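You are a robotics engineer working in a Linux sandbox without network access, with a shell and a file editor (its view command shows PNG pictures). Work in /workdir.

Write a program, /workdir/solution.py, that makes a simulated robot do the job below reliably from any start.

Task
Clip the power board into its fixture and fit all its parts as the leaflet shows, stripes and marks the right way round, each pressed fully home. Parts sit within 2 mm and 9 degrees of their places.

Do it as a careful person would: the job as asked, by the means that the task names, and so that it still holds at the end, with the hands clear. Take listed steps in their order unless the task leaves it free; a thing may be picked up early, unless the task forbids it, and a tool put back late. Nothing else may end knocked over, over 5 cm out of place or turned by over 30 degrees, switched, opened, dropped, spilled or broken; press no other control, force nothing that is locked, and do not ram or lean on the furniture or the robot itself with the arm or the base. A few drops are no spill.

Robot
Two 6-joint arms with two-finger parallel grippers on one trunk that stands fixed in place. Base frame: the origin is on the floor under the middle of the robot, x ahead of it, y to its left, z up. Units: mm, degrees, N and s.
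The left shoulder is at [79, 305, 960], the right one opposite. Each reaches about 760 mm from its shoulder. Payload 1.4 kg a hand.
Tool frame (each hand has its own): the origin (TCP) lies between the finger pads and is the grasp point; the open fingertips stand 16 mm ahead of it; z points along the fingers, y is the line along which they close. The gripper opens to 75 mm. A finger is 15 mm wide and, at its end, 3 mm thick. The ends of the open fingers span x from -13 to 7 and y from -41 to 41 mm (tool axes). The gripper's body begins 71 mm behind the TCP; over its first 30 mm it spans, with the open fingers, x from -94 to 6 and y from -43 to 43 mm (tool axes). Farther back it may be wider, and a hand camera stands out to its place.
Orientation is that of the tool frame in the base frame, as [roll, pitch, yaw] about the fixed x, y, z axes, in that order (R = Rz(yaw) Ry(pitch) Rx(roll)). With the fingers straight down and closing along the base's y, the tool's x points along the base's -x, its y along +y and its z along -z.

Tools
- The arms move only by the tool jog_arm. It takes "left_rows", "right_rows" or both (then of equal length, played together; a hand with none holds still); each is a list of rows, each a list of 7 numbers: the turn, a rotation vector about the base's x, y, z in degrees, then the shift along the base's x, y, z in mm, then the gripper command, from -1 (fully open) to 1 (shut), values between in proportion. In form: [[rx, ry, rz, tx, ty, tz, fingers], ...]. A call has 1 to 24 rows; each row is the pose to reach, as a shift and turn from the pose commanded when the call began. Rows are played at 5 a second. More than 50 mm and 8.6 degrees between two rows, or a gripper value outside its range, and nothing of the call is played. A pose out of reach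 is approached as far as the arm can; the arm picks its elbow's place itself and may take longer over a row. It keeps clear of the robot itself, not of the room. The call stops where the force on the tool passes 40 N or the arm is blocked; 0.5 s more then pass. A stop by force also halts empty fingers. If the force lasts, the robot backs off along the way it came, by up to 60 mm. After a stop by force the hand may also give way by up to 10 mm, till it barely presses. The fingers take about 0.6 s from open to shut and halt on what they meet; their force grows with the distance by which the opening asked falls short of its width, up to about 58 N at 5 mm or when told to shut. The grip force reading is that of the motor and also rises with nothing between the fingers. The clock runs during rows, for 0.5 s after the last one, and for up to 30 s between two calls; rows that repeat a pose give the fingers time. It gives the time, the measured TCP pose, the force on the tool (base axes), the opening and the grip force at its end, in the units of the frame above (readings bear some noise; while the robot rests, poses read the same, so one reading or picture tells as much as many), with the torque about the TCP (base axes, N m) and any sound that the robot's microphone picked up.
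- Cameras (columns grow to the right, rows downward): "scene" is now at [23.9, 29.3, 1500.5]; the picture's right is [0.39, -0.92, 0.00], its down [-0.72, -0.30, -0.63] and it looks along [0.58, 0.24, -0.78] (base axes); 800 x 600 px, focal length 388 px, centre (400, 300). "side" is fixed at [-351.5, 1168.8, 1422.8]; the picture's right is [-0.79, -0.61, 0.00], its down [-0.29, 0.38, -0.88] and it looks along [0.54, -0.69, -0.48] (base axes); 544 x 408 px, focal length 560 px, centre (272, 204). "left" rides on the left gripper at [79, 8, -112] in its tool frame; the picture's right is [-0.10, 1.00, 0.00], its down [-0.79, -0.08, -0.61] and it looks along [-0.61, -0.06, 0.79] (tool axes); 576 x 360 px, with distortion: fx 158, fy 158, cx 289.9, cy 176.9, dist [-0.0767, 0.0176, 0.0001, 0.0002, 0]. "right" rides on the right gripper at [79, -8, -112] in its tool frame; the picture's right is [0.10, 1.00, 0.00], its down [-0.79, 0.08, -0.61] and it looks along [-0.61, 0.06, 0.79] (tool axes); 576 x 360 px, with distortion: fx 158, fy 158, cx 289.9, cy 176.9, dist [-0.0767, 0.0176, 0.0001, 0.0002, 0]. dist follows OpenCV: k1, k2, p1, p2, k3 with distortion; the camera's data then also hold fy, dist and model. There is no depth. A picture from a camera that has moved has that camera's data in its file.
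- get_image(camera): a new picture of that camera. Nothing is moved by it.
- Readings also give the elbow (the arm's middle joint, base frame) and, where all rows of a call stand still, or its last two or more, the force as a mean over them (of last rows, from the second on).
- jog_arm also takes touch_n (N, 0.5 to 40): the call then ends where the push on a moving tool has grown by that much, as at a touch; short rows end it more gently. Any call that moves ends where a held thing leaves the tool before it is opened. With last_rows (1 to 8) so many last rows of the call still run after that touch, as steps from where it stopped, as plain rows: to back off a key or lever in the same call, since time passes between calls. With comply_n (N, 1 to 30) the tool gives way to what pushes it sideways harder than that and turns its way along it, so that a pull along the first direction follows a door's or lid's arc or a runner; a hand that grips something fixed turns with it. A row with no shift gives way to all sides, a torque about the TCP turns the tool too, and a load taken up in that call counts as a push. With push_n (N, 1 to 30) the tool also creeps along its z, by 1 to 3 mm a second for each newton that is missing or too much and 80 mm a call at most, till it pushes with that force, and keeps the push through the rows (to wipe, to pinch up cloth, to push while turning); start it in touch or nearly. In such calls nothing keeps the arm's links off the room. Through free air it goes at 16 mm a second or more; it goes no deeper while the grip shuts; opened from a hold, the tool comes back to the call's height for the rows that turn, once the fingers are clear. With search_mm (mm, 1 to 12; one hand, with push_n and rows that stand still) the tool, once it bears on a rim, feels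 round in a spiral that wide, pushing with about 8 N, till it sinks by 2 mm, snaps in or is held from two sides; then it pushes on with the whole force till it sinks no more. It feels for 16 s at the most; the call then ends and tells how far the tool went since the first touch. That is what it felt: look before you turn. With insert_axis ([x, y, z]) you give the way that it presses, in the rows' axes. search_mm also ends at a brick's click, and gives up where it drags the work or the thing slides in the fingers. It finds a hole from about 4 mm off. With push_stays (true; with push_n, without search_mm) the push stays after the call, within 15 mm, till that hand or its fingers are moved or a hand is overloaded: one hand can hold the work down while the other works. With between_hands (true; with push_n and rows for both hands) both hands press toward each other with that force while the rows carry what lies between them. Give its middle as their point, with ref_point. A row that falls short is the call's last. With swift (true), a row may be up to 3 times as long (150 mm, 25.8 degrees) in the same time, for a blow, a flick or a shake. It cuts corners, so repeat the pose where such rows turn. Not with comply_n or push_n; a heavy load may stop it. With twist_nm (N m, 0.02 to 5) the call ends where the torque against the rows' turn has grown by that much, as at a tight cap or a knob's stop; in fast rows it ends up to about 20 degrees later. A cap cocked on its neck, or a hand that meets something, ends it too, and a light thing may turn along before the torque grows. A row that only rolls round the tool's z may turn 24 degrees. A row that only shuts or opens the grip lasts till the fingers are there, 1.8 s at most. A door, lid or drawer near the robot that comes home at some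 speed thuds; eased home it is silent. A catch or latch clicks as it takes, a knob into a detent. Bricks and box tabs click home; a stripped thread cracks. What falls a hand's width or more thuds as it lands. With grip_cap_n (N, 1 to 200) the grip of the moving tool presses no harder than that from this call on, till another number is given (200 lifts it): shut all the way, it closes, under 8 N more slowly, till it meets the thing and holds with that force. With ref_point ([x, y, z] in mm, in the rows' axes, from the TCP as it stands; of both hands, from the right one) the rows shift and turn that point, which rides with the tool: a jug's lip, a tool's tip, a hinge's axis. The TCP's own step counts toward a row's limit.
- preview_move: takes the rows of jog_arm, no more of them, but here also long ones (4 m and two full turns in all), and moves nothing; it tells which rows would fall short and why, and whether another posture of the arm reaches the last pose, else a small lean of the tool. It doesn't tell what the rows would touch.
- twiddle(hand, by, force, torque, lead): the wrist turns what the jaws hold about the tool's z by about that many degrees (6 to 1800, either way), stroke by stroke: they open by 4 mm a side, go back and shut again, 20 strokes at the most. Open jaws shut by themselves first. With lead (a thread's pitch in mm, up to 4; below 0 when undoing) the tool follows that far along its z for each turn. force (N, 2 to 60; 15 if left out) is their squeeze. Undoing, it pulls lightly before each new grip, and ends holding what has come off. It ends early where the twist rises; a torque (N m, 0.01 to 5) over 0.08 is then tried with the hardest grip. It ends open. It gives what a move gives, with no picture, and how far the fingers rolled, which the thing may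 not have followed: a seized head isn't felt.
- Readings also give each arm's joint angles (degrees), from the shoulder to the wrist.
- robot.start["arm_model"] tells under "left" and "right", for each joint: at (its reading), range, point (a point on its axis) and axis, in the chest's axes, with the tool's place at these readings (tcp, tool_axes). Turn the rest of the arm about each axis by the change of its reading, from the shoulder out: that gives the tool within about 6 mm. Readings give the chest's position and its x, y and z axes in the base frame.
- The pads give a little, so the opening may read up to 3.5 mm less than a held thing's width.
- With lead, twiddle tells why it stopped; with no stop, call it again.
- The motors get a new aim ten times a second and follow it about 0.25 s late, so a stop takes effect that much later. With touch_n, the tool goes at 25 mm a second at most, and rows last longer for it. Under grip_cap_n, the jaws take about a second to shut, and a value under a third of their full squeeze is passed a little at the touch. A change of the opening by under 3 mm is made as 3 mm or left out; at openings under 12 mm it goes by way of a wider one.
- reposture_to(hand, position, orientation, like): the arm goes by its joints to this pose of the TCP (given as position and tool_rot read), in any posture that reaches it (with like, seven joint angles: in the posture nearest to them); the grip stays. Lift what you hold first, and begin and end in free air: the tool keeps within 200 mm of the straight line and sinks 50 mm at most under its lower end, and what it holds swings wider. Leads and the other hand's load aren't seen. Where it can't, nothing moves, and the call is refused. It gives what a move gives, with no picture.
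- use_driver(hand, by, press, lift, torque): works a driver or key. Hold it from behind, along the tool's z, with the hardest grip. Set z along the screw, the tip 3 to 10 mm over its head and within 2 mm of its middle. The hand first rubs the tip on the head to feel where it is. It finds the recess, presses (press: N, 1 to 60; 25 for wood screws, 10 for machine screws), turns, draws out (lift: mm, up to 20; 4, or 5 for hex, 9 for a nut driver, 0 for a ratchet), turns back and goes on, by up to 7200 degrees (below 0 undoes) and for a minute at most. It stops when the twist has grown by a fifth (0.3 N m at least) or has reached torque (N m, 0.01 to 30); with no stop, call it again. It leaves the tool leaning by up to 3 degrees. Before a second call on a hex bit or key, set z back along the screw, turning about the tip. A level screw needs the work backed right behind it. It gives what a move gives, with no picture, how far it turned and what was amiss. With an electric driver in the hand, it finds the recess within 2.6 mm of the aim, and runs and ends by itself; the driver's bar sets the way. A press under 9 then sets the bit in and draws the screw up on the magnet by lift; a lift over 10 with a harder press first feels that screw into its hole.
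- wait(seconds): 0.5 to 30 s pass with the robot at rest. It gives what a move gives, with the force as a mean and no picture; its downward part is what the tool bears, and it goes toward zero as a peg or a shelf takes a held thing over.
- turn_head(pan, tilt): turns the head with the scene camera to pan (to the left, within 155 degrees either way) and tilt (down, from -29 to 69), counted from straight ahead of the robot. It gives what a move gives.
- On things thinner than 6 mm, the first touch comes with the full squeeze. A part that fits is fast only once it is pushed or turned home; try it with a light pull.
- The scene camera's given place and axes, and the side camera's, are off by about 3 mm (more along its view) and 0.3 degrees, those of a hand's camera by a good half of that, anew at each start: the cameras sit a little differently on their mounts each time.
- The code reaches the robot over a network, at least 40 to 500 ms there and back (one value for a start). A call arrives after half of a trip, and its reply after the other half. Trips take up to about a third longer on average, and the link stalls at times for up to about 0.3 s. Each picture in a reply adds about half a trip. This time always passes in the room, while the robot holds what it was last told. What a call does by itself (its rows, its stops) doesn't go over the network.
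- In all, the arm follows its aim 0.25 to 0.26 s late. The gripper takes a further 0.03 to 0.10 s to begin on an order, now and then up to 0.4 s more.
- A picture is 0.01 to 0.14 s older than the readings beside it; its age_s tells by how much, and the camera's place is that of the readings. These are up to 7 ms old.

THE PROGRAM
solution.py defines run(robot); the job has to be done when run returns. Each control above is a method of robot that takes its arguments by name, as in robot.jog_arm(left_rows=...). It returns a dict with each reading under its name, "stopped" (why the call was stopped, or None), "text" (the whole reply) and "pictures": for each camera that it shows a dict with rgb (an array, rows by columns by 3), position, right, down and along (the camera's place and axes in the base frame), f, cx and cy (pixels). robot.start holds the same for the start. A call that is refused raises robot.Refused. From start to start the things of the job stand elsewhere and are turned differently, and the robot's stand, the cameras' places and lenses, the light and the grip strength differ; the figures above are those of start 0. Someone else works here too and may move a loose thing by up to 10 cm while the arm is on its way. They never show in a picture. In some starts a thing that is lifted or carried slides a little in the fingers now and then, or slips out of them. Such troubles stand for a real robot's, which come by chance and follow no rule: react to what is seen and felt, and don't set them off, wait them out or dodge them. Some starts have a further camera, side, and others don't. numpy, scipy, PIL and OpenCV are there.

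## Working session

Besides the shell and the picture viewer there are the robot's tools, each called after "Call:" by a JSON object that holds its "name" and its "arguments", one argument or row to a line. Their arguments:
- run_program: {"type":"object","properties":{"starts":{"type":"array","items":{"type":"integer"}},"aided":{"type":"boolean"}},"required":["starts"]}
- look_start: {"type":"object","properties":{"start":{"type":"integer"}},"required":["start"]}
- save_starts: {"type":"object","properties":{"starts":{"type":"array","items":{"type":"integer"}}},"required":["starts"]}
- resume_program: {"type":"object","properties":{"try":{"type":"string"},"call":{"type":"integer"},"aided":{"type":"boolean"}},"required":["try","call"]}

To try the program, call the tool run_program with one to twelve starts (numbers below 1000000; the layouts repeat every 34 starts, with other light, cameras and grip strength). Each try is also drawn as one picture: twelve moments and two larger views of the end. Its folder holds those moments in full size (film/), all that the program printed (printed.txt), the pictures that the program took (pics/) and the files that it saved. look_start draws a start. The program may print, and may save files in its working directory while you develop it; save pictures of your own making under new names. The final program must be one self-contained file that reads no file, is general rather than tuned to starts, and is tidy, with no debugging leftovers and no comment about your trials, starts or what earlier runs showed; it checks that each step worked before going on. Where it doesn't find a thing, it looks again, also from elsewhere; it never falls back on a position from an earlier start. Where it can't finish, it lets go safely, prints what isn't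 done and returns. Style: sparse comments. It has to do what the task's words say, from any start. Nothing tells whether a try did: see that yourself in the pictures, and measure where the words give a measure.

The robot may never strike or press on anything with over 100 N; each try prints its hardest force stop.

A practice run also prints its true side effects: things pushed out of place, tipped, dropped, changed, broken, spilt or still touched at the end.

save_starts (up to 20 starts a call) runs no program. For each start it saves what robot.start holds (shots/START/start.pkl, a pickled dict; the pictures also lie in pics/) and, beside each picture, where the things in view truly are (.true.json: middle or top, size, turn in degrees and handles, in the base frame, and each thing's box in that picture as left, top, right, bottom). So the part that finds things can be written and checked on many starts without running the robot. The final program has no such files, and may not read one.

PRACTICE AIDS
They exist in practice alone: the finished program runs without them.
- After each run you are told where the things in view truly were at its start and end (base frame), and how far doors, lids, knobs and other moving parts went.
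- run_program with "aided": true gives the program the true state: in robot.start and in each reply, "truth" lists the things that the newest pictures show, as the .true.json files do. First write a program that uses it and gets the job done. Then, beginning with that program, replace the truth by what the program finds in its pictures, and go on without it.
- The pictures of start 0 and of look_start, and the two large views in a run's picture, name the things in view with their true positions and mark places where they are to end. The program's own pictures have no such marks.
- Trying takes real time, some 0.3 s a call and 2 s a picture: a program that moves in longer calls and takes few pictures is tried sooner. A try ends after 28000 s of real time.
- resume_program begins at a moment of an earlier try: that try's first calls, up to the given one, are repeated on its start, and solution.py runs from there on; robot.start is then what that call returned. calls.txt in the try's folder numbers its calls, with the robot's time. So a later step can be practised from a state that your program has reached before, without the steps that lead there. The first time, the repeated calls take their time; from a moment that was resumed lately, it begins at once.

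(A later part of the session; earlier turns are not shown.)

```bash
cd /workdir && wc src/*.py exp.py && cat src/d_robot.py src/e_grasps.py
```

```text
   197   1073   7114 src/a_geometry.py
   440   3027  20571 src/b_models.py
   428   2945  22447 src/c_vision.py
   309   1541  13759 src/d_robot.py
   123    756   5650 src/e_grasps.py
   326   2202  18261 src/f_cell.py
   308   1981  17735 src/g_find.py
   177   1342  11222 src/h_plan.py
   400   2211  19289 src/i_work.py
   305   1469  13783 src/j_job.py
   119    544   9087 exp.py
  3132  19091 158918 total


# ---------------------------------------------------------------- the robot and what it knows

class Trouble(Exception):
    """A step did not go as it should."""


class Belief:
    """The joint uncertainty of the arms' errors and the things' poses."""

    def __init__(self):
        self.cov, self.spans = np.zeros((0, 0)), {}

    def reset(self, owner, cov):
        if owner not in self.spans:
            self.spans[owner] = slice(len(self.cov), len(self.cov) + len(cov))
            self.cov = np.pad(self.cov, (0, len(cov)))
        span = self.spans[owner]
        self.cov[span], self.cov[:, span] = 0, 0
        self.cov[span, span] = cov

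    def of(self, owner):
        return self.cov[self.spans[owner], self.spans[owner]]

    def blur(self, owner, cov, first=0, keep=1.0):
        span = slice(self.spans[owner].start + first, self.spans[owner].start + first + len(cov))
        self.cov[span] *= keep
        self.cov[:, span] *= keep
        self.cov[span, span] += cov

    def effect(self, owner, J, first=0):
        H, start = np.zeros((6, len(self.cov))), self.spans[owner].start + first
        H[:, start:start + J.shape[1]] = J
        return H

    def update(self, H, before, after, change):
        K = self.cov @ H.T @ np.linalg.inv(before)
        self.cov -= K @ (before - after) @ K.T
        self.cov = (self.cov + self.cov.T) / 2
        for owner, span in self.spans.items():
            owner.correct(K[span] @ change)


class Thing:
    """Something to be moved; its pose T is given in the tool frame while an arm holds it."""

    def __init__(self, belief, name, kind, T, cov):
        self.belief, self.name, self.kind, self.model = belief, name, kind, kind.model
        self.width, self.slides, self.rivals, self.eyes, self.slot, self.credit = 0, 0, [], [], None, 0
        self.put(T, cov)

    def put(self, T, cov, holder=None):
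        self.T, self.holder, self.gauged = T, holder, None
        self.belief.reset(self, cov)

    def correct(self, change):
        self.T = self.T @ twist(change)

    @property
    def world(self):
        return self.holder.tool @ self.T if self.holder else self.T

    @property
    def middle(self):
        return apply(self.world, self.model.middle)

    @property
    def grasp(self):
        return Grasps(inv(self.T)[None], np.array([self.width]), np.zeros(1))

    def doubt(self, shift, turn):
        """A spread about the middle, along the axes of the world or of the tool that holds it."""
        return spread(shift, turn, pose(self.T[:3, :3].T, self.model.middle))

    @property
    def doubtful(self):
        return any(score > -40 for _, score in self.rivals)

    def suspect(self, flips, score):
        """Takes further ways in which the part may be turned into account."""
        for F in flips:
            known = np.array([np.eye(4)] + [way for way, _ in self.rivals])
            if angle(F @ self.kind.alike[:, None], known).min() > 20:
                self.rivals.append((F, score))

    def unsettle(self):
        """Allows for a round part having rolled."""
        for S in self.kind.spins(30):
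            self.suspect([S], -angle(S, np.eye(4)) / 6)

    def effect(self):
        H = self.belief.effect(self, np.eye(6))
        return H + adjoint(inv(self.T)) @ self.holder.effect() if self.holder else H


TIP = np.array([0.0, 0.0, 12.0])
MIDDLE = pose(None, (450, 0, 760))
WOBBLE = spread(1.3, 0.35, pose(None, (-20, 0, -60)))


class Arm:
    """One arm. Its errors are those of its stand, its joints' zeros, the posture at hand and its camera's seat."""

    def __init__(self, rig, hand):
        self.rig, self.hand, self.belief = rig, hand, rig.belief
        self.lag, self.lead, self.push = np.zeros(6), np.zeros(6), 0.0
        self.droop, self.friction, self.weight = rad([0, -0.1, -0.12, 0, 0, 0]), FRICTION, 0.0
        self.order, self.q, self.opening, self.strain, self.clamped, self.adrift = None, None, 75.0, np.zeros(6), 0, False
        self.forget()

    def forget(self):
        self.errors, self.calibrated = np.zeros(24), False
        self.belief.reset(self, block_diag(spread(15, 1), np.diag(rad([2.0] * 6) ** 2), WOBBLE, spread(2.5, 0.25)))

    def read(self, reply, anew):
        self.reading = pose(Rotation.from_euler("xyz", reply[self.hand + "_tool_rot"], degrees=True).as_matrix(),
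                            reply[self.hand + "_position"])
        self.force, self.gap = np.array(reply[self.hand + "_force"]), reply[self.hand + "_finger_gap"]
        q = inverse(self.hand, self.reading)
        if self.q is not None:
            moved = np.abs(q - self.q)
            keep = math.exp(-deg(moved.sum()) / 90)
            self.errors[12:18] *= keep
            self.belief.blur(self, (1 - keep ** 2) * WOBBLE, 12, keep)
            pull = np.tanh(self.pull(q) / (0.4 * FRICTION))
            self.lag = np.where(moved > rad(0.6), pull, np.clip(self.lag + (q - self.q) / BACKLASH, -1, 1))
        if anew:
            self.order = self.reading
        self.q, self.bent = q, sag(self.hand, q) - BACKLASH * self.lag - GIVE * self.strain

    def pull(self, q):
        """How far the order leads the joints against their friction."""
        return inverse(self.hand, self.order) - self.droop - self.strain / STIFFNESS - q

    def learn(self, before, share):
        """Puts what the joints fell short by, in a free move from some angles, down to droop and friction."""
        way = np.sign(self.lead)
        short = self.pull(self.q) - way * self.friction
        short *= (way * short > 0) | (way * (self.q - before) > rad(0.3)) & (np.abs(self.lead) > self.friction)
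        self.learned(short)
        self.droop = np.clip(self.droop + share * short, -0.015, 0.015)
        self.friction = np.clip(self.friction + 0.4 * share * way * short, 0.7 * FRICTION, 1.6 * FRICTION)

    def learned(self, short):
        pass

    def correct(self, change):
        self.errors += change

    @property
    def stand(self):
        return MIDDLE @ twist(self.errors[:6]) @ inv(MIDDLE)

    def poses(self, q):
        """Where the tool truly is at these readings."""
        return self.stand @ forward(self.hand, q + self.errors[6:12] + self.bent) @ twist(self.errors[12:18])

    def joints(self, T):
        """The readings at which the tool is truly at these poses."""
        q = inverse(self.hand, inv(self.stand) @ T @ inv(twist(self.errors[12:18]))) - self.errors[6:12]
        return q - (sag(self.hand, q) if q.ndim == 1 else self.bent)

    @property
    def tool(self):
        return self.poses(self.q)

    @property
    def tip(self):
        return apply(self.tool, TIP)

    @property
    def eye(self):
        return apply(self.tool, self.seat[:3, 3])

    @property
    def seat(self):
        return mount(self.hand) @ twist(self.errors[18:])

    def effect(self):
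        """How the errors move the tool, in its own frame."""
        frames = links(self.hand, self.q + self.errors[6:12])
        ways, points = axes(self.hand, frames)
        back = inv(frames[-1])
        by_joints = adjoint(back) @ np.vstack([np.cross(points, ways).T, ways.T])
        return self.belief.effect(self, np.hstack([adjoint(back @ MIDDLE), by_joints, np.eye(6)]))

    def rows(self, orders):
        return {self.hand + "_rows": [[*deg(Rotation.from_matrix(T[:3, :3] @ self.order[:3, :3].T).as_rotvec()).tolist(),
                                       *(T - self.order)[:3, 3].tolist(), self.squeeze] for T in orders]}

    def allowed(self, path):
        """Whether the robot itself finds that a path keeps clear of the other arm."""
        if norm(limbs(self.hand, path)[:, :, None] - limbs(OTHER[self.hand], self.rig.arms[OTHER[self.hand]].q), axis=-1).min() > 190:
            return True
        some = path[np.linspace(0, len(path) - 1, min(len(path), 24)).astype(int)]
        return "the other arm" not in self.rig.robot.preview_move(**self.rows(forward(self.hand, some)))["text"]

    def play(self, orders, **options):
        """Runs through poses of the robot's own reckoning; tells whether nothing held it up."""
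        for k in range(0, len(orders), 24):
            part = orders[k:k + 24]
            reply = self.rig.robot.jog_arm(**self.rows(part), **options)
            short = "out of reach" in reply["text"]
            if reply["stopped"] or short:
                self.strain, self.adrift = np.zeros(6), True
                self.rig.take(reply, self)
                if short:
                    self.reset()
            else:
                self.order = part[-1]
                self.rig.take(reply)
            if self.gap < self.clamped - 4:
                raise Trouble(f"the {self.hand} hand lost its hold")
            if reply["stopped"] or short:
                return False
        return True

    def follow(self, path, push=0.0, at=None, calm=0, **options):
        """Runs through joint angles, leading each joint by its friction; after the calm rows it comes to bear down on a point."""
        most, last, orders = self.friction + BACKLASH, self.q - BACKLASH * self.lag - GIVE * self.strain, []
        give, before = GIVE + 1 / STIFFNESS, self.strain
        lead = np.clip(inverse(self.hand, self.order) - last - self.droop - give * before, -most, most)
        ways, points = axes(self.hand, links(self.hand, self.q + self.errors[6:12]))
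        lever = apply(inv(self.stand), self.tip if at is None else at) - points
        self.strain = np.cross(ways, lever) @ ((self.weight - push) / 1000 * self.stand[2, :3])
        for q, strain in zip(path, [before] * calm + list(np.linspace(before, self.strain, len(path) - calm + 1)[1:])):
            share = np.minimum(np.abs(q - last) / rad(0.08), 1)
            lead, last = lead + share * (most * np.sign(q - last) - lead), q
            orders.append(forward(self.hand, np.clip(q + lead + self.droop + give * strain, *(LIMITS + (0.005, -0.005)).T)))
        self.lead, self.push = lead, push
        return self.play(fill(self.order, orders), **options)

    def glide(self, *goals, step=15, **options):
        """Moves the tool along straight lines."""
        return self.follow([self.joints(T) for T in fill(self.tool, goals, step, step / 3)], **options)

    def settle(self, goal, within=1.0, step=8, via=()):
        """Glides to a pose, and makes up for what friction leaves short."""
        known = self.droop, self.friction
        for k in range(10):
            before = self.q
            if not self.glide(*(() if k else via), goal, step=step):
                raise Trouble(f"the {self.hand} hand was stopped")
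            self.learn(before, 0.3 if k else 0.2)
            if norm(self.tip - apply(goal, TIP)) < within + min(0.1 * k * k, 2.5):
                return
        self.adrift, (self.droop, self.friction) = True, known
        raise Trouble(f"the {self.hand} hand doesn't get to where it should")

    def bear(self, push, at=None, *goals):
        """Goes over to a downward force, where the tool stands or after passing some poses."""
        path = [self.joints(T) for T in goals or [self.tool]]
        return self.follow(path + path[-1:] * int(1 + abs(push - self.push) / 3.5), push, at, len(path) - 1)

    def reset(self):
        """Makes the robot's order known again, in free air; edges away from the trunk if that is refused."""
        robot, self.adrift = self.rig.robot, False
        for _ in range(4):
            self.order, turn = self.reading, Rotation.from_matrix(self.reading[:3, :3]).as_euler("xyz", degrees=True)
            try:
                return self.rig.take(robot.reposture_to(hand=self.hand, position=self.order[:3, 3].tolist(), orientation=turn.tolist(),
                                                        like=self.rig.reply[self.hand + "_joint angles"]))
            except robot.Refused:
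                away = [15, 0, 8] if berth(self.hand, self.q) < 50 else [0, 10 * SIDE[self.hand], 15]
                self.rig.take(robot.jog_arm(**{self.hand + "_rows": [[0, 0, 0, *away, self.squeeze]]}), self)

    @property
    def squeeze(self):
        return float(np.clip(1 - self.opening / 37.5, -1, 1))

    def grip(self, opening, **options):
        self.opening, self.clamped, self.weight = opening, 0, 0.0
        self.play([self.order], **options)


def fill(start, goals, step=49, turn=8.4):
    """Poses along straight lines through the goals, in steps of limited size."""
    poses = []
    for goal in goals:
        d, v = goal[:3, 3] - start[:3, 3], Rotation.from_matrix(goal[:3, :3] @ start[:3, :3].T).as_rotvec()
        n = math.ceil(max(norm(d) / step, deg(norm(v)) / turn, 1))
        poses += [pose(rotation(v * k / n) @ start[:3, :3], start[:3, 3] + d * k / n) for k in range(1, n + 1)]
        start = goal
    return poses


class Rig:
    """The robot's controls and cameras."""

    def __init__(self, robot):
        self.robot, self.reply, self.belief, self.snapped = robot, robot.start, Belief(), False
        self.arms = {hand: Arm(self, hand) for hand in SIDE}
        self.lenses = {name: Lens(robot.start["pictures"][name]) for name in ("scene", *SIDE)}
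        for arm in self.arms.values():
            arm.read(robot.start, True)

    def take(self, reply, stopped=None):
        self.reply = reply
        self.snapped |= "heard: snap" in reply["text"]
        for arm in self.arms.values():
            arm.read(reply, arm is stopped)

    def picture(self, name):
        reply = self.robot.get_image(camera=name)
        self.snapped |= "heard: snap" in reply["text"]
        data = reply["pictures"][name]
        R = Rotation.from_matrix(np.stack([data["right"], data["down"], data["along"]], 1)).as_matrix()
        return Picture(self.lenses[name], data["rgb"], pose(R, data["position"]))


# ---------------------------------------------------------------- room and grasps

def clearance(poses, balls, obstacles, most=30.0):
    """How far balls that ride on each of some poses stay from the obstacles, up to a most."""
    P = apply(poses, balls[:, :3]).reshape(-1, 3).astype(np.float32)
    radii = np.tile(balls[:, 3], len(poses))
    gaps = np.full(len(P), most)
    for model, T in obstacles:
        Q = apply(inv(T), P)
        close = np.flatnonzero((np.abs(Q - model.box.centre) - model.box.half).max(1) - radii < gaps)
        if len(close):
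            gaps[close] = np.minimum(gaps[close], model.distance(Q[close]) - radii[close])
    return gaps.reshape(len(poses), -1).min(1) if len(poses) else gaps


def height(poses, balls):
    return (poses[:, 2, :3] @ balls[:, :3].T - balls[:, 3]).min(1) + poses[:, 2, 3] - TABLE


def apart(hand, q, other):
    """Room between the arms' links, at joint angles of one and of the other."""
    gaps = norm(limbs(hand, q)[..., None, :] - limbs(OTHER[hand], other)[..., None, :, :], axis=-1) - 85
    gaps[..., -2:, -2:] = np.inf
    return gaps.min((-1, -2))


def rim(model, T):
    """Small balls on the edges of a thing."""
    P = np.concatenate([model.hull[::len(model.hull) // 24 + 1], model.box.corners * 0.5 + model.middle * 0.5])
    if model.box.half.max() > 50:
        P = np.concatenate([P, [(x, y, -0.8) for x in np.linspace(-100, 100, 11) for y in np.linspace(-65, 65, 8)]])
    return np.c_[apply(T, P), np.zeros(len(P))]


@dataclass
class Grasps:
    """Tool poses in a part's frame, the part's width there, and what each costs."""
    T: np.ndarray
    width: np.ndarray
    cost: np.ndarray

    def __getitem__(self, which):
        return Grasps(self.T[which], self.width[which], self.cost[which])

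    def __len__(self):
        return len(self.T)

    def plus(self, cost):
        """These grasps with a further cost, the cheapest first, without the impossible ones."""
        total = self.cost + cost
        return Grasps(self.T, self.width, total)[np.argsort(total)[:np.isfinite(total).sum()]]

    def sample(self, n):
        return self[draw(self.cost, n)]

    @staticmethod
    def join(sets):
        return Grasps(*(np.concatenate([getattr(s, name) for s in sets]) for name in ("T", "width", "cost")))


CHANCE = np.random.default_rng(0)


def draw(costs, n):
    """Which n to look into: mostly cheap ones."""
    return np.argsort(costs - 0.3 * CHANCE.gumbel(size=len(costs)))[:n]


def tight(gap, least):
    return np.where(gap > least, (2.2 / np.maximum(gap - least + 1.5, 1)) ** 2, np.inf)


def together(hand, givers, takers):
    """The cost of both grippers being on a part, for each pair of grasps."""
    rel = inv(givers.T)[:, None] @ takers.T
    gaps = np.where(rel[..., 2, 2] < 0.6, 8.0, -1.0)
    for a, b in itertools.product(np.unique(givers.width), np.unique(takers.width)):
        for own, other, count in ((a, b + 10, 16), (a + 6, b, 16), (a, b + 10, None), (a + 6, b, None)):
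            which = (gaps > 3) & (givers.width == a)[:, None] & (takers.width == b)
            room = clearance(rel[which], bulk(OTHER[hand], other)[:count], [(gripper(hand, own), np.eye(4))], 8.0)
            gaps[which] = np.minimum(gaps[which], room)
    return tight(gaps, 3)


def weakness(kind, face, T):
    """From 0 for a full grip to over 1 for one that can't be trusted."""
    u, v = (face.across + 1) % 3, (face.across + 2) % 3
    steps = np.linspace(-0.92, 0.92, 12)
    spots = np.tile(face.centre, (144, 1))
    spots[:, [u, v]] += np.array(list(itertools.product(steps, steps))) * face.half[[u, v]]
    x, _, z = np.moveaxis(apply(inv(T), spots), -1, 0)
    touch = (z < 16) & (z > -4) & (x < EDGE) & (x > FINGER[0][1] + 0.9 * (z - 16))
    count = touch.sum(1) + 1e-6
    centre = touch @ spots / count[:, None]
    reach = np.sqrt(np.maximum(touch @ (spots * spots).sum(1) / count - (centre * centre).sum(1), 1e-6))
    narrow = min(face.half[u], face.half[v])
    area = count / 36 * face.half[u] * face.half[v] * max(3.5 / narrow, 1)
    off = norm((centre - kind.model.middle)[:, [k for k in (u, v) if k != 2]], axis=1) * (kind is not BOARD)
    return (2.0 / reach) ** 2 + (35 / area) ** 2 + (off / 9) ** 2


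@lru_cache(None)
def grasps(kind, rough=False):
    """Ways to hold a part; the rough ones, end to end, only serve to move it on the table."""
    sets = []
    for face in (kind.ends, *kind.makeshift) if rough else kind.pinches:
        a, u, v = face.across, (face.across + 1) % 3, (face.across + 2) % 3
        n = 12000 if kind.axis is None and kind is not BOARD else 60000
        turn, flip = CHANCE.uniform(0, 2 * math.pi, n), CHANCE.choice((-1, 1), n)
        y, z = flip[:, None] * np.eye(3)[a], np.outer(np.cos(turn), np.eye(3)[u]) + np.outer(np.sin(turn), np.eye(3)[v])
        x = np.cross(y, z)
        tip = face.centre + CHANCE.uniform(-1, 1, (n, 3)) * np.maximum(face.half, 7) * (np.arange(3) != a)
        T, width = pose(np.stack([x, y, z], -1), tip - 16 * z - 0.75 * x), round(2 * face.half[a])
        cost = np.concatenate([weakness(kind, face, some) for some in np.array_split(T, n // 3000)])
        found = Grasps(T, np.full(n, width), cost + rough)[(cost < 1.3) & (((tip - face.centre) * z).sum(1) < 9)]
        found = found[np.concatenate([clearance(some, bulk("left", width), [(kind.model, np.eye(4))], 1.0) > -1.2
                                      for some in np.array_split(found.T, n // 3000)])]
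        if kind.axis is not None:
            found.T = pose(about(kind.axis, CHANCE.uniform(0, math.pi, len(found)))) @ found.T
        sets.append(found)
    return Grasps.join(sets)
```

```bash
cd /workdir && cat src/f_cell.py exp.py
```

```text
# ---------------------------------------------------------------- the bench: looking and moving about

SURE = 60
WINDOWS = np.array([0.0, 1.0, 0.0])


def convincing(found, least):
    return found.match + min(found.presence, 0.8) / 2 > least + 0.3 and found.presence > 0.2 and found.gain > 600 * (least - 0.55)


class View:
    """A picture from a hand's camera, good until something moves."""

    def __init__(self, bench, arm):
        self.bench, self.arm, self.shot = bench, arm, bench.rig.picture(arm.hand)

    def picture(self, thing=None):
        return Picture(self.shot.lens, self.shot.rgb, self.arm.tool @ self.arm.seat, self.bench.in_the_way(thing, self.arm))

    def expect(self, thing, T):
        """How the errors shift a thing against the camera, and how unsure that makes its place in the picture."""
        arm, belief = self.arm, self.bench.belief
        camera = adjoint(inv(arm.seat)) @ arm.effect() + belief.effect(arm, np.eye(6), 18)
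        H = thing.effect() - adjoint(inv(T) @ arm.tool @ arm.seat) @ camera
        middle = thing.model.middle
        sight = apply(inv(T) @ arm.tool @ arm.seat, (0, 0, 0)) - middle
        size = thing.model.box.half.max()
        noise = spread(0.15, 0.08 + 8 / size, pose(None, middle))
        noise[:3, :3] += np.outer(sight, sight) * (thing.kind.vague / size) ** 2
        return H, H @ belief.cov @ H.T + noise

    def measure(self, thing, start=None):
        picture, T, model = self.picture(thing), thing.world, thing.model
        cov, size = self.expect(thing, T)[1], model.box.half.max()
        points, root = np.r_[[model.middle], model.box.corners], np.linalg.cholesky(cov)
        moves = np.array([picture.project(apply(T @ twist(d), points)) - picture.project(apply(T, points)) for d in root.T])
        doubt, starts = np.median(np.sqrt((moves ** 2).sum((0, 2)))), [start]
        scales = [s for s in (4, 2.5, 1.5, 0.8) if s < doubt and s < 0.12 * size] + [0, 0]
        if start is None and doubt > 0.8 + 1.2 * scales[0]:
            sight = thing.middle - self.arm.eye
            search = Search(picture, thing.middle, norm(model.box.half), min(2.5 * doubt * norm(sight) / picture.lens.f, 60), sight)
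            turns, depths = (-0.1, 0, 0.1) if size > 90 else (0,), (-0.12, 0, 0.15) if size > 90 and doubt > 12 else (0,)
            for _, found in search.best(model, [shifted(T @ pose(rz(a)), d * sight) for a in turns for d in depths], 1):
                J, off = moves[:, 0], picture.project(apply(found, model.middle)) - picture.project(thing.middle)
                starts += [found if size > 90 else T @ twist(root @ J @ np.linalg.solve(J.T @ J + 0.1 * np.eye(2), off))] * int(norm(off) > 1.5)
        return max((fit(picture, model, T, cov, scales, start) for start in starts), key=lambda found: found.gain)

    def accept(self, thing, found):
        H, cov = self.expect(thing, thing.world)
        self.bench.belief.update(H, cov, found.cov, untwist(inv(thing.world) @ found.T))
        thing.eyes.append(apply(inv(thing.world), self.arm.eye))

    def weigh(self, part):
        """Counts the picture for and against the other ways in which a part may be turned."""
        picture, T, loose = self.picture(part), part.world, spread(1, 4, pose(None, part.model.middle))
        cov, ways = self.expect(part, T)[1] + loose, [(np.eye(4), 0.0)] + part.rivals
        starts, fits = [self.measure(part).T], [Estimate(T, cov, gain=-np.inf)] * len(ways)
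        for start in starts:
            anew = [fit(picture, part.model, T @ F, carried(cov, inv(F)), (0.7, 0, 0), start @ F) for F, _ in ways]
            fits = [max(pair, key=lambda found: found.gain) for pair in zip(fits, anew)]
            best = int(np.argmax([found.gain for found in fits]))
            if best and len(starts) < 2:
                starts.append(fits[best].T @ inv(ways[best][0]))
        scores = np.array([score + found.gain - (0 if part.holder else 30 * part.kind.oddity(found.T)) for (_, score), found in zip(ways, fits)])
        best = int(np.argmax(scores))
        self.bench.weighed(part, ways, fits)
        if fits[best].match < 0.4:
            return
        F = ways[best][0]
        part.rivals = [(inv(F) @ way, score - scores[best]) for k, ((way, _), score) in enumerate(zip(ways, scores))
                       if k != best and score > scores[best] - SURE]
        if best:
            part.put(part.T @ F, carried(self.bench.belief.of(part) + loose, inv(F)), part.holder)

    def observe(self, thing, least=0.5):
        found = self.measure(thing)
        if seen := convincing(found, least):
            self.accept(thing, found)
        self.bench.note(self, thing, found)
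        return seen

    def shows(self, part):
        """Whether a part is near and in plain sight."""
        P = apply(inv(self.arm.tool @ self.arm.seat), part.middle)
        return ((np.abs(P[:2]) < P[2] * np.array((1.4, 0.85))).all() and norm(P) < 260
                and hidden(part.model, part.world, self.arm.eye[None], self.bench.in_the_way(part, self.arm))[0] < 0.3)

    def in_place(self, part):
        """Whether a part's colours show where it is taken to be."""
        return fit(self.picture(part), part.model, part.world, spread(0.7, 1), (0.7, 0)).presence > 0.6

    def glance(self, thing):
        """Where a big thing is by this picture alone."""
        cov = spread(2.5, 0.8, pose(None, apply(inv(thing.world), self.arm.tip)))
        found = fit(self.picture(thing), thing.model, thing.world, cov, (2.5, 1.5, 0.7, 0, 0))
        self.bench.note(self, thing, found)
        return found.T if found.match > 0.4 else thing.world

    def take_bearings(self):
        """Corrects the arm by the board, if enough of that is in sight."""
        board = self.bench.board
        P = apply(inv(self.arm.tool @ self.arm.seat) @ board.T, [(x, y, 0) for x in (-70, 0, 70) for y in (-45, 0, 45)])
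        inside = (np.abs(P[:, :2]) < P[:, 2:] * (1.7, 1.1)).all(1)
        return inside.sum() > 4 and unit(self.arm.eye - board.middle)[2] > 0.35 and self.observe(board, 0.55)

    def in_hand(self, part, T, free=1.0):
        """How a part seems to sit in the camera's own hand, starting from T."""
        found = fit(self.picture(part), part.model, self.arm.tool @ T, free ** 2 * part.doubt((2.5, 0.3, 2.5), (0.5, 6, 0.5)))
        self.bench.note(self, part, found)
        return replace(found, T=inv(self.arm.tool) @ found.T)


def hidden(model, T, cameras, blockers):
    """The share of a thing that is out of each camera's sight."""
    spots = apply(T, model.middle + CORNERS * model.box.half * 0.6)
    lines = spots[:, None] + (cameras[:, None, None] - spots[:, None]) * np.geomspace(0.05, 0.9, 12)[:, None]
    blocked = clearance(pose(None, lines.reshape(-1, 3)), np.array([(0, 0, 0, 1.5)]), blockers, 1.0) < 0
    return blocked.reshape(lines.shape[:3]).any(2).mean(1)


def paced(path, poses, room):
    """Rows along a path, slower where there is little room."""
    steps = np.maximum(norm(np.diff(poses[:, :3, 3], axis=0), axis=1), 6 * angle(poses[1:], poses[:-1]))
    rows = np.r_[0, np.cumsum(steps / np.clip(1.2 * room[1:], 10, 42) + 1e-6)]
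    at = np.linspace(0, rows[-1], math.ceil(rows[-1]) + 1)[1:]
    return np.stack([np.interp(at, rows, q) for q in path.T], 1)


def parking(hand, loaded):
    """Where an arm waits; with a load, over the table."""
    s = SIDE[hand]
    return inverse(hand, pose(aim(20 * s, 10), (400, 440 * s, 850)) if loaded else pose(aim(75 * s, 10), (150, 610 * s, 1000)))


class Bench:
    """The arms among the things on the table."""

    def __init__(self, robot):
        self.rig = Rig(robot)
        self.arms, self.belief = self.rig.arms, self.rig.belief
        self.fixture, self.board, self.clips, self.mounted = None, None, {}, False
        self.parts, self.furniture, self.leaflet, self.props, self.unknown, self.duds = [], [], [], [], [], []

    def note(self, view, thing, found):
        pass

    def weighed(self, part, ways, fits):
        pass

    def held(self, arm):
        return next((thing for thing in [self.board] + self.parts if thing and thing.holder is arm), None)

    def loose(self, *skip):
        return [(thing.model, thing.world) for thing in [self.board] + self.parts if thing and thing not in skip]

    def clip_poses(self):
        return [(CLIP, self.fixture.T @ wing(pivot, turn)) for pivot, turn in self.clips.items()]

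    def hands(self, *skip):
        return [(gripper(arm.hand, round(arm.gap)), arm.tool) for arm in self.arms.values() if arm not in skip]

    def in_the_way(self, thing, arm):
        """What may hide a thing from an arm's camera."""
        hands = self.hands(arm) + [(gripper(arm.hand, round(arm.gap), False), arm.tool)]
        if thing is self.fixture:
            return hands + self.loose()
        return hands + self.loose(thing, self.board) + (self.clip_poses() if thing is self.board else [])

    def obstacles(self, *skip):
        bolted = [(FIXTURE, self.fixture.T)] + self.clip_poses() if self.fixture else []
        return [(PLINTH, np.eye(4))] + self.furniture + self.leaflet + self.props + self.unknown + bolted + self.loose(*skip)

    def room(self, arm, poses, alone=False):
        """Clearance of a hand and its load at some poses; alone, the other arm doesn't count."""
        load, balls, other = self.held(arm), bulk(arm.hand, round(max(arm.gap, arm.opening))), self.arms[OTHER[arm.hand]]
        if load:
            balls = np.r_[balls, rim(load.model, load.T)]
        obstacles = self.obstacles(load) + ([] if alone else self.hands(arm))
        room = np.minimum(clearance(poses, balls, obstacles, 40.0), height(poses, balls))
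        q = arm.joints(poses)
        return np.min([room, berth(arm.hand, q) + 22] + ([] if alone else [apart(arm.hand, q, other.q)]), 0)

    def detours(self, arm, goal, chances):
        """Joint angles to pass on the way to a goal: the plain ways first, then random ones."""
        start, end = arm.tool, arm.poses(goal)

        def via(T, h, way):
            home = unit((150, 250 * SIDE[arm.hand], 0) - T[:3, 3] * (1, 1, 0))
            return arm.joints(shifted(T, h * (UP, UP + home, 0.3 * UP - T[:3, 2], CHANCE.normal(UP - T[:3, 2]) / 2)[way]))

        for rise, fall, way in ((0, 0, 0), (40, 0, 0), (0, 40, 0), (40, 40, 0), (0, 70, 2), (70, 70, 2), (90, 90, 0), (70, 70, 1),
                                (150, 150, 0), (130, 130, 1), (130, 130, 2)):
            yield [via(T, h, way) for T, h in ((start, rise), (end, fall)) if h]
        for _ in range(chances):
            first, last = via(start, 60, 3), via(end, 60, 3)
            yield [first, CHANCE.normal(first + CHANCE.random(6) * (last - first), 0.15), last]

    def routes(self, arm, goal, chances=0):
        """Paths that lead to some joint angles over everything; the narrow ones last."""
        narrow = []
        for stops in self.detours(arm, goal, chances):
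            stops = np.clip([arm.q, *stops, goal], *LIMITS.T)
            path = np.concatenate([stops[:1]] + [np.linspace(a, b, int(deg(np.abs(b - a).max()) / 2) + 5)[1:] for a, b in zip(stops, stops[1:])])
            poses = arm.poses(path)
            room, P = self.room(arm, poses), poses[:, :3, 3]
            need = np.minimum(np.minimum(room[0] + 0.3 * norm(P - P[0], axis=1), room[-1] + 0.3 * norm(P - P[-1], axis=1)) - 2, 25)
            if (lack := (need - room).max()) <= 0:
                yield paced(path, poses, room)
            elif lack < 3:
                narrow.append((lack, paced(path, poses, room)))
        yield from (path for _, path in sorted(narrow, key=lambda entry: entry[0]))

    def passable(self, arm, goal):
        return next(self.routes(arm, goal), None) is not None

    def travel(self, arm, goal, opening=None, yielding=False):
        """Takes a hand to a pose, or to joint angles; the other arm makes way if it has to."""
        goal, other = goal if goal.ndim == 1 else arm.joints(goal), self.arms[OTHER[arm.hand]]
        arm.opening = arm.opening if opening is None else opening
        for last in (yielding, True):
            if arm.adrift and self.room(arm, arm.tool[None])[0] > 8:
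                arm.reset()
            paths = itertools.islice(self.routes(arm, goal, 120 if last or self.held(other) else 20), 30 if last else 8)
            path = next(filter(arm.allowed, paths), None)
            if path is not None and arm.follow([*path, goal]):
                if arm.adrift or norm(arm.tip - apply(arm.poses(goal), TIP)) > 9:
                    arm.reset()
                    return arm.settle(arm.poses(goal), 3)
                return arm.learn(path[max(len(path) - 3, 0)], 0.08)
            if last:
                break
            with suppress(Trouble):
                self.park(other)
        raise Trouble(f"the {arm.hand} arm has no clear way")

    def park(self, arm):
        goal = parking(arm.hand, self.held(arm))
        if np.abs(arm.q - goal).max() > 0.1:
            self.travel(arm, goal, yielding=True)

    def make_way(self, arm, place):
        """Parks the other arm if it is near a place."""
        other = self.arms[OTHER[arm.hand]]
        if norm((np.r_[limbs(other.hand, other.q), [other.tip]] - place)[:, :2], axis=1).min() < 190:
            self.park(other)

    def viewpoints(self, arm, place, distances, yaws, leans, rolls=(0,), offs=(12,), asides=(0,)):
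        """Reachable tool poses from which the camera sees a place, clear of its own fingers."""
        radial = deg(math.atan2(place[1] - 300 * SIDE[arm.hand], place[0] - 60))
        distance, yaw, lean, roll, off, aside = (g.ravel() for g in np.meshgrid(distances, np.add(yaws, radial), leans, rolls, offs, asides))
        R, sight = aim(yaw, lean, roll), distance[:, None] * (ry(rad(-off)) @ rx(rad(aside)) @ UP)
        poses = pose(R, place - (R @ (mount(arm.hand)[:3, 3] + sight)[..., None])[..., 0])
        return poses[(slack(arm.hand, arm.joints(poses)) > 6) & (height(poses, bulk(arm.hand, 75)) > 25)]

    def vantages(self, arm, thing):
        """Poses for a good look at a thing that adds to the last one, the best first."""
        place, T, size = thing.middle, thing.world, max(norm(thing.model.box.half) / 50, 1)
        poses = self.viewpoints(arm, place, np.array((120, 160, 210, 270)) * size ** 0.5, range(-90, 91, 30), range(-10, 56, 13),
                                offs=(0, 17), asides=(-30, 0, 30))
        cameras = apply(poses, arm.seat[:3, 3])
        far = norm(place - cameras, axis=1)
        sight = (place - cameras) / far[:, None]
        cost = far / 110 / size + 0.3 * np.abs(arm.joints(poses) - arm.q).max(1) + np.maximum(sight[:, 2] + 0.5, 0) * 3
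        cost += 0.6 * np.maximum(sight @ T[:3, 2] + 0.4, 0) + sum(2 * (sight @ unit(place - apply(T, eye))) ** 2 for eye in thing.eyes[-1:])
        cost += 0.8 * sight[:, 2] + 2.5 * np.maximum(sight @ WINDOWS - 0.3, 0)
        uv = self.rig.lenses[arm.hand].project(apply(inv(poses @ arm.seat), apply(T, thing.model.box.corners)))
        cost += np.maximum(np.abs(uv - self.rig.lenses[arm.hand].centre) - (230, 155), 0).max((1, 2)) / 20
        cost += 3 * hidden(thing.model, T, cameras, self.loose(thing, self.board) + self.unknown + self.leaflet)
        return poses[np.argsort(cost)]

    def face(self, arm, thing, shun=()):
        """Takes a hand's camera to a good look at a thing, keeping off some shapes; tells whether there is one."""
        poses, busy = self.vantages(arm, thing)[:200], self.held(self.arms[OTHER[arm.hand]]) is not None
        room = np.minimum(self.room(arm, poses, not busy), clearance(poses, bulk(arm.hand, round(arm.gap)), shun)) if len(poses) else []
        for last in (busy, True):
            for T in poses[np.greater(room, 24)][:8]:
                if self.passable(arm, arm.joints(T)):
                    self.travel(arm, T)
                    return True
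            if last:
                return False
            self.park(self.arms[OTHER[arm.hand]])

    def seat_camera(self, arm):
        """Finds how the camera sits, and how sharp it is, from its view of the open fingers."""
        view, cov = View(self, arm), self.belief.of(arm)[18:, 18:]
        shot, model = view.shot, fingers(round(arm.gap))
        picture = Picture(shot.lens, shot.rgb, arm.seat, [(Model([Solid("black", (-100, 30), 80, (-90, -38))]), np.eye(4))])
        J = -adjoint(arm.seat)
        cov = J @ cov @ J.T + spread(0.1, 0.03)
        found = fit(picture, model, np.eye(4), cov, (2, 1, 0, 0))
        if found.match > 0.6:
            self.belief.update(self.belief.effect(arm, J, 18), cov, found.cov, untwist(found.T))
            self.focus(Picture(shot.lens, shot.rgb, picture.camera, picture.others), model, found.T)
        return found.match > 0.6

    @staticmethod
    def focus(picture, model, T):
        def match(softness):
            picture.lens.softness = softness
            return fit(picture, model, T, spread(0.2, 0.05), (0,)).match
        picture.lens.softness = max((0.45, 0.6, 0.75, 0.9, 1.1, 1.35), key=match)

    def calibrate(self, arm):
        """Learns an arm's errors by looking at the fixture from several sides."""
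        place = self.fixture.T[:3, 3]
        arm.forget()
        poses = self.viewpoints(arm, place, (240, 330), range(-75, 76, 25), (-10, 10, 30, 50), (-20, 0, 20))
        joints = arm.joints(poses[(poses[:, 2, 3] > TABLE + 120) & (self.room(arm, poses, True) > 25)])
        picks = [int(draw(3 * norm(joints - joints.mean(0), axis=1), 1)[0])]
        while len(picks) < min(7, len(joints)):
            picks.append(int(np.argmax(norm(joints[:, None] - joints[picks], axis=2).min(1))))
        seated, seen, first = False, 0, picks[0]
        while picks:
            pick = first if first in picks else min(picks, key=lambda k: np.abs(joints[k] - arm.q).max())
            picks.remove(pick)
            self.travel(arm, joints[pick], 75)
            seated = seated or self.seat_camera(arm)
            seen += View(self, arm).observe(self.fixture, 0.65 if seen < 2 else 0.5)
            if seen < 3:
                self.belief.blur(arm, spread(2.0, 0.2))
        if seen < 4:
            raise Trouble(f"the {arm.hand} camera can't make out the fixture")
        arm.calibrated = True
import sys; sys.path.insert(0,'/workdir')
from lib import *
import resource,pickle,time,os,json,traceback
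from dev import fixture_from,things
np.set_printoptions(precision=1,suppress=True,linewidth=200)
NAME={'signal header':'header','cartridge fuse':'fuse','ring choke':'choke','board relay':'relay','finned regulator':'regulator'}
def tw(T): return untwist(T)*[1,1,1,57.3,57.3,57.3]
def show(c,size=200,gam=.7):
    ims=[c.seen,np.where(c.free[...,None],c.drawn,0)]
    k=size/max(c.seen.shape[:2]); ims=[(255*(i.clip(0,255)/255)**gam).astype(np.uint8) for i in ims]
    return np.hstack([cv2.resize(i[::-1,::-1,::-1],None,fx=k,fy=k,interpolation=cv2.INTER_CUBIC) for i in ims])
CAP=[4200]
def learned(a,short):
    ways,points=axes(a.hand,links(a.hand,a.q))
    with open('learn.txt','a') as f: print(json.dumps([a.rig.reply['t'],a.hand,a.weight,a.clamped,*[np.round(deg(x),3).tolist() for x in (short,a.droop,a.friction,np.sign(a.lead)/57.2958,np.cross(ways,a.reading[:3,3]-points)[:,2]/1000/STIFFNESS)]]),file=f)
Arm.learned=learned
class Counted:
    "counts the calls, and keeps what stopped them"
    def __init__(s,r,n=0): s.true=[];s.r=r;s.n=n;s.start=r.start;s.Refused=r.Refused;s.log=print
    def __getattr__(s,k):
        def f(**kw):
            s.n+=1;r=getattr(s.r,k)(**kw)
            if r.get('t',0)>CAP[0]: raise SystemExit
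            extra=[l[:150] for l in r['text'].split('\n') if l.startswith('stopped') or 'other arm' in l or 'out of reach' in l or 'sound' in l or 'heard' in l]
            if extra: s.log('  !!' if k!='preview_move' else '  ??',extra)
            if k=='get_image' and 'truth' in r: s.true=things(r['truth'])
            return r
        return f
def kindof(n): return Kind(OPEN_FIXTURE) if n=='fixture' else BOARD if n=='board' else KINDS[n]
class Dev(Job):
    n=0;cheat=True
    def log(s,*a):
        with open('log.txt','a') as f: print(f"{s.rig.reply['t']:.0f}",*[round(float(x),2) if isinstance(x,(float,np.floating)) else x for x in a],file=f)
    def keep(s,view,thing,**kw):
        s.n+=1;p=view.picture(thing)
        if not hasattr(view,'file'): view.file=f'shot{s.n:03d}.png';cv2.imwrite(view.file,p.rgb[...,::-1])
        lab=lambda t:(t.name,t.world)
        pickle.dump(dict(name=thing and thing.name,hand=view.arm.hand,file=view.file,f=p.lens.f,centre=p.lens.centre,dist=p.lens.dist,soft=p.lens.softness,camera=p.camera,T=thing and thing.world,
            tools=[(a.hand,a.gap,a.tool) for a in s.arms.values()],held=getattr(thing,'holder',None) and thing.holder.hand,others=[lab(t) for t in s.parts if t is not thing],**kw),open(f'fit{s.n:03d}.pkl','wb'))
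    def offtruth(s,thing,view=None):
        if not hasattr(s,'piv'): s.piv={t['name']:t for n in (startno()%34,) for c in ('scene','side','left','right') if os.path.exists(f:=f'/workdir/shots/{n}/pics/000_{c}.true.json') for t in json.load(open(f))['things'] if 'pivot' in t} if startno()<34 else {}
        true=getattr(view,'true',s.rig.robot.true);s.piv.update({t['name']:t for t in true if 'pivot' in t})
        mine=[t for t in true if NAME.get(t['name'],t['name'])==thing.name]
        if len({n.split()[1] for n in s.piv})<2 or not mine: return ''
        T=shifted(fixture_from(s.piv.values())[0],-.9*UP)@inv(s.fixture.T)@thing.world;c=apply(T,thing.model.box.centre);t=min(mine,key=lambda t:norm(c-t['centre']))
        d=c-t['centre'];return f"|T {d[0]:.0f} {d[1]:.0f} {d[2]:.0f} y{(deg(heading(T))-t['yaw']+180)%360-180:.0f} t{deg(math.acos(T[2,2].clip(-1,1)))-t['tilt']:.0f}"
    def note(s,view,thing,found):
        s.keep(view,thing,match=found.match,off=s.offtruth(thing,view))
        s.log('  see',s.n,view.arm.hand[0],thing.name[:9],round(found.match,2),int(found.gain),round(found.presence,2),*([tw(inv(view.before)@thing.world).round().astype(int)] if thing.name not in('board','fixture') and getattr(view,'whose',0) is thing else []),s.offtruth(thing,view))
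        if found.last: cv2.imwrite(f'fit{s.n:03d}.jpg',show(found.last))
    def weighed(s,part,ways,fits):
        o=sorted(range(len(fits)),key=lambda k:-ways[k][1]-fits[k].gain)
        s.log('  weigh',len(ways),[(k,int(ways[k][1]),int(fits[k].gain)) for k in o[:4]])
    def identified(s,place,found,likely):
        s.keep(View.last,None,place=place,true=View.last.true,k=0);s.log('ident',s.n,place[:2],*[f"{n[:8]} {f[0][0]:.0f} m{f[0][1].match:.2f} p{f[0][1].presence:.2f} |" for n,f in found.items()])
        for n,f in sorted(found.items(),key=lambda e:e[1][0][0]):
            if f[0][1].last: cv2.imwrite(f'fit{s.n:03d}.jpg',show(f[0][1].last))
    def furnished(s,f): s.log(' furn',[(int(e.gain),round(float(e.match),2)) for e in f])
    def charted(s,view,odd):
        s.n+=1;p=view.source;cv2.imwrite(f'scene{s.n:03d}.png',p.rgb[...,::-1]);pickle.dump((dict(f=p.lens.f,cx=p.lens.centre[0]+.5,cy=p.lens.centre[1]+.5),p.camera,{h:a.q for h,a in s.arms.items()}),open(f'scene{s.n:03d}.pkl','wb'))
        cv2.imwrite(f'odd{s.n:03d}.jpg',np.vstack([view.picture.rgb[...,::-1].astype(np.uint8),cv2.cvtColor(np.clip(odd*8,0,255).astype(np.uint8),cv2.COLOR_GRAY2BGR)]))
    def dabbed(s,part,k,spot,landed,turn): s.log('  dab',k,spot,landed,turn)
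    def pressed(s,arm,push): s.log('  press',push,arm.force,*[tw(inv(s.board.T)@p.world)[:3] for p in s.parts if p.holder])
    def planned(s,part,a,b,G): s.log('plan',part.name,a,getattr(b,'hand',b),G and (G.width[0],tw(G.T[0])))
    def troubled(s,t): s.log('TROUBLE',t,'@'+'.'.join(f.name for f in traceback.extract_tb(t.__traceback__)[-4:-1]))
    def truth(s,cam='scene'): return things(s.rig.robot.get_image(camera=cam)['truth'])
    def mark(s,what):
        s.log('==',what,'call',s.rig.robot.n,'cpu',int(time.process_time()),'MB',resource.getrusage(0).ru_maxrss//1024);dump(s,f'state{s.rig.robot.n}.pkl')
    def seize(s,arm,part):
        w=part.world;r=super().seize(arm,part);s.log('  seize',arm.hand,r,arm.gap,part.width,tw(inv(w)@part.world));return r
    def gauge(s,p): w=p.T;super().gauge(p);s.log('  gauged',tw(inv(p.T)),'moved',tw(inv(w)@p.T))
    def turned_round(s,off): s.way=tw(off)
    def sits(s,part,view):
        r=super().sits(part,view);s.log('  sits',r,SLOTS.index(part.slot),s.way,int(part.credit));return r
    def slid(s,x): s.log('  shift',x);return x
    def belongs(s,*a): r=super().belongs(*a);r and s.log('  belongs');return r
    def read_clip(s,arm,p): super().read_clip(arm,p);s.log('  clip',p,arm.hand,s.clips[p])
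_obs=View.observe
def observe(s,thing,least=.5): s.before=thing.world;s.whose=thing;return _obs(s,thing,least)
View.observe=observe
def allthings(b): return [t for t in b.belief.spans if isinstance(t,Thing)]
def dump(b,name):
    r,lenses,rep,fu=b.rig.robot,b.rig.lenses,b.rig.reply,(b.furniture,b.leaflet)
    for t in allthings(b): t.kind=t.model=None
    b.rig.robot=b.rig.reply=None;b.furniture,b.leaflet=[[(m.solids,T) for m,T in x] for x in fu];b.calls=r.n
    b.rig.lenses={k:(dict(f=l.f,cx=l.centre[0]+.5,cy=l.centre[1]+.5,dist=l.dist),l.height,l.width,l.softness) for k,l in lenses.items()}
    c=b.__class__;b.__class__=Dev;pickle.dump(b,open(name,'wb'));b.__class__=c;b.rig.robot,b.rig.lenses,b.rig.reply,(b.furniture,b.leaflet)=r,lenses,rep,fu;rekind(b)
def rekind(b):
    for t in allthings(b):
        t.kind=kindof(t.name);t.model=t.kind.model
        if t.slot: t.slot=SLOTS[SLOTS.index(t.slot)]
def load(robot,name,cls=None):
    b=pickle.load(open('/workdir/runs/'+name+'.pkl','rb'));b.__class__=cls or b.__class__;b.rig.robot=Counted(robot,b.calls);b.rig.robot.log=b.log;b.rig.reply=robot.start;b.n=0
    if not hasattr(b,'leaflet'): b.leaflet,b.props,b.duds=b.hiders[:1],[],[];[setattr(t,'slides',0) for t in allthings(b)]
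    for k,(d,h,w,soft) in b.rig.lenses.items(): b.rig.lenses[k]=Lens(dict(d,rgb=np.zeros((h,w,3))));b.rig.lenses[k].softness=soft
    b.furniture,b.leaflet=[[(Model(s),T) for s,T in x] for x in (b.furniture,b.leaflet)];rekind(b);return b
def txt(b): return [l for l in b.rig.reply['text'].split('\n') if (l.split(':')[0] not in b.rig.reply or l.startswith('stopped')) and 'joints allow' not in l and 'stops so far' not in l]+[b.rig.reply['stopped']]
_init=View.__init__
def init(s,*a): _init(s,*a);View.last=s;s.true=s.bench.rig.robot.true
View.__init__=init
def begin(robot,cls=Dev):
    r=Counted(robot);b=cls(r);r.log=b.log;return b
def startno(): return int(os.getcwd().split('start')[-1].split('_')[0])

def go(robot,state=None,upto=99,cls=Dev,skip=()):
    b=load(robot,state,cls) if state else begin(robot,cls)
    first=getattr(b,'stage',0);bad=0
    for k,(name,step) in zip(range(upto),b.steps()):
        if k>=first and k not in skip:
            b.stage=k;b.mishap=b.mishap and Trouble('x');b.mark(f'{k} {name}')
            try:
                if m:=b.attempt(step): raise m
            except SystemExit: b.log('FAILED cap');return b
            except Exception as e:
                b.log('FAILED',e if isinstance(e,Trouble) else traceback.format_exc()[-900:]);print('failed',name);bad+=1
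                b.mishap=Trouble('x')
                if k<3 or bad>2: return b
    b.stage=k+1;b.mark('end')
    return b
```

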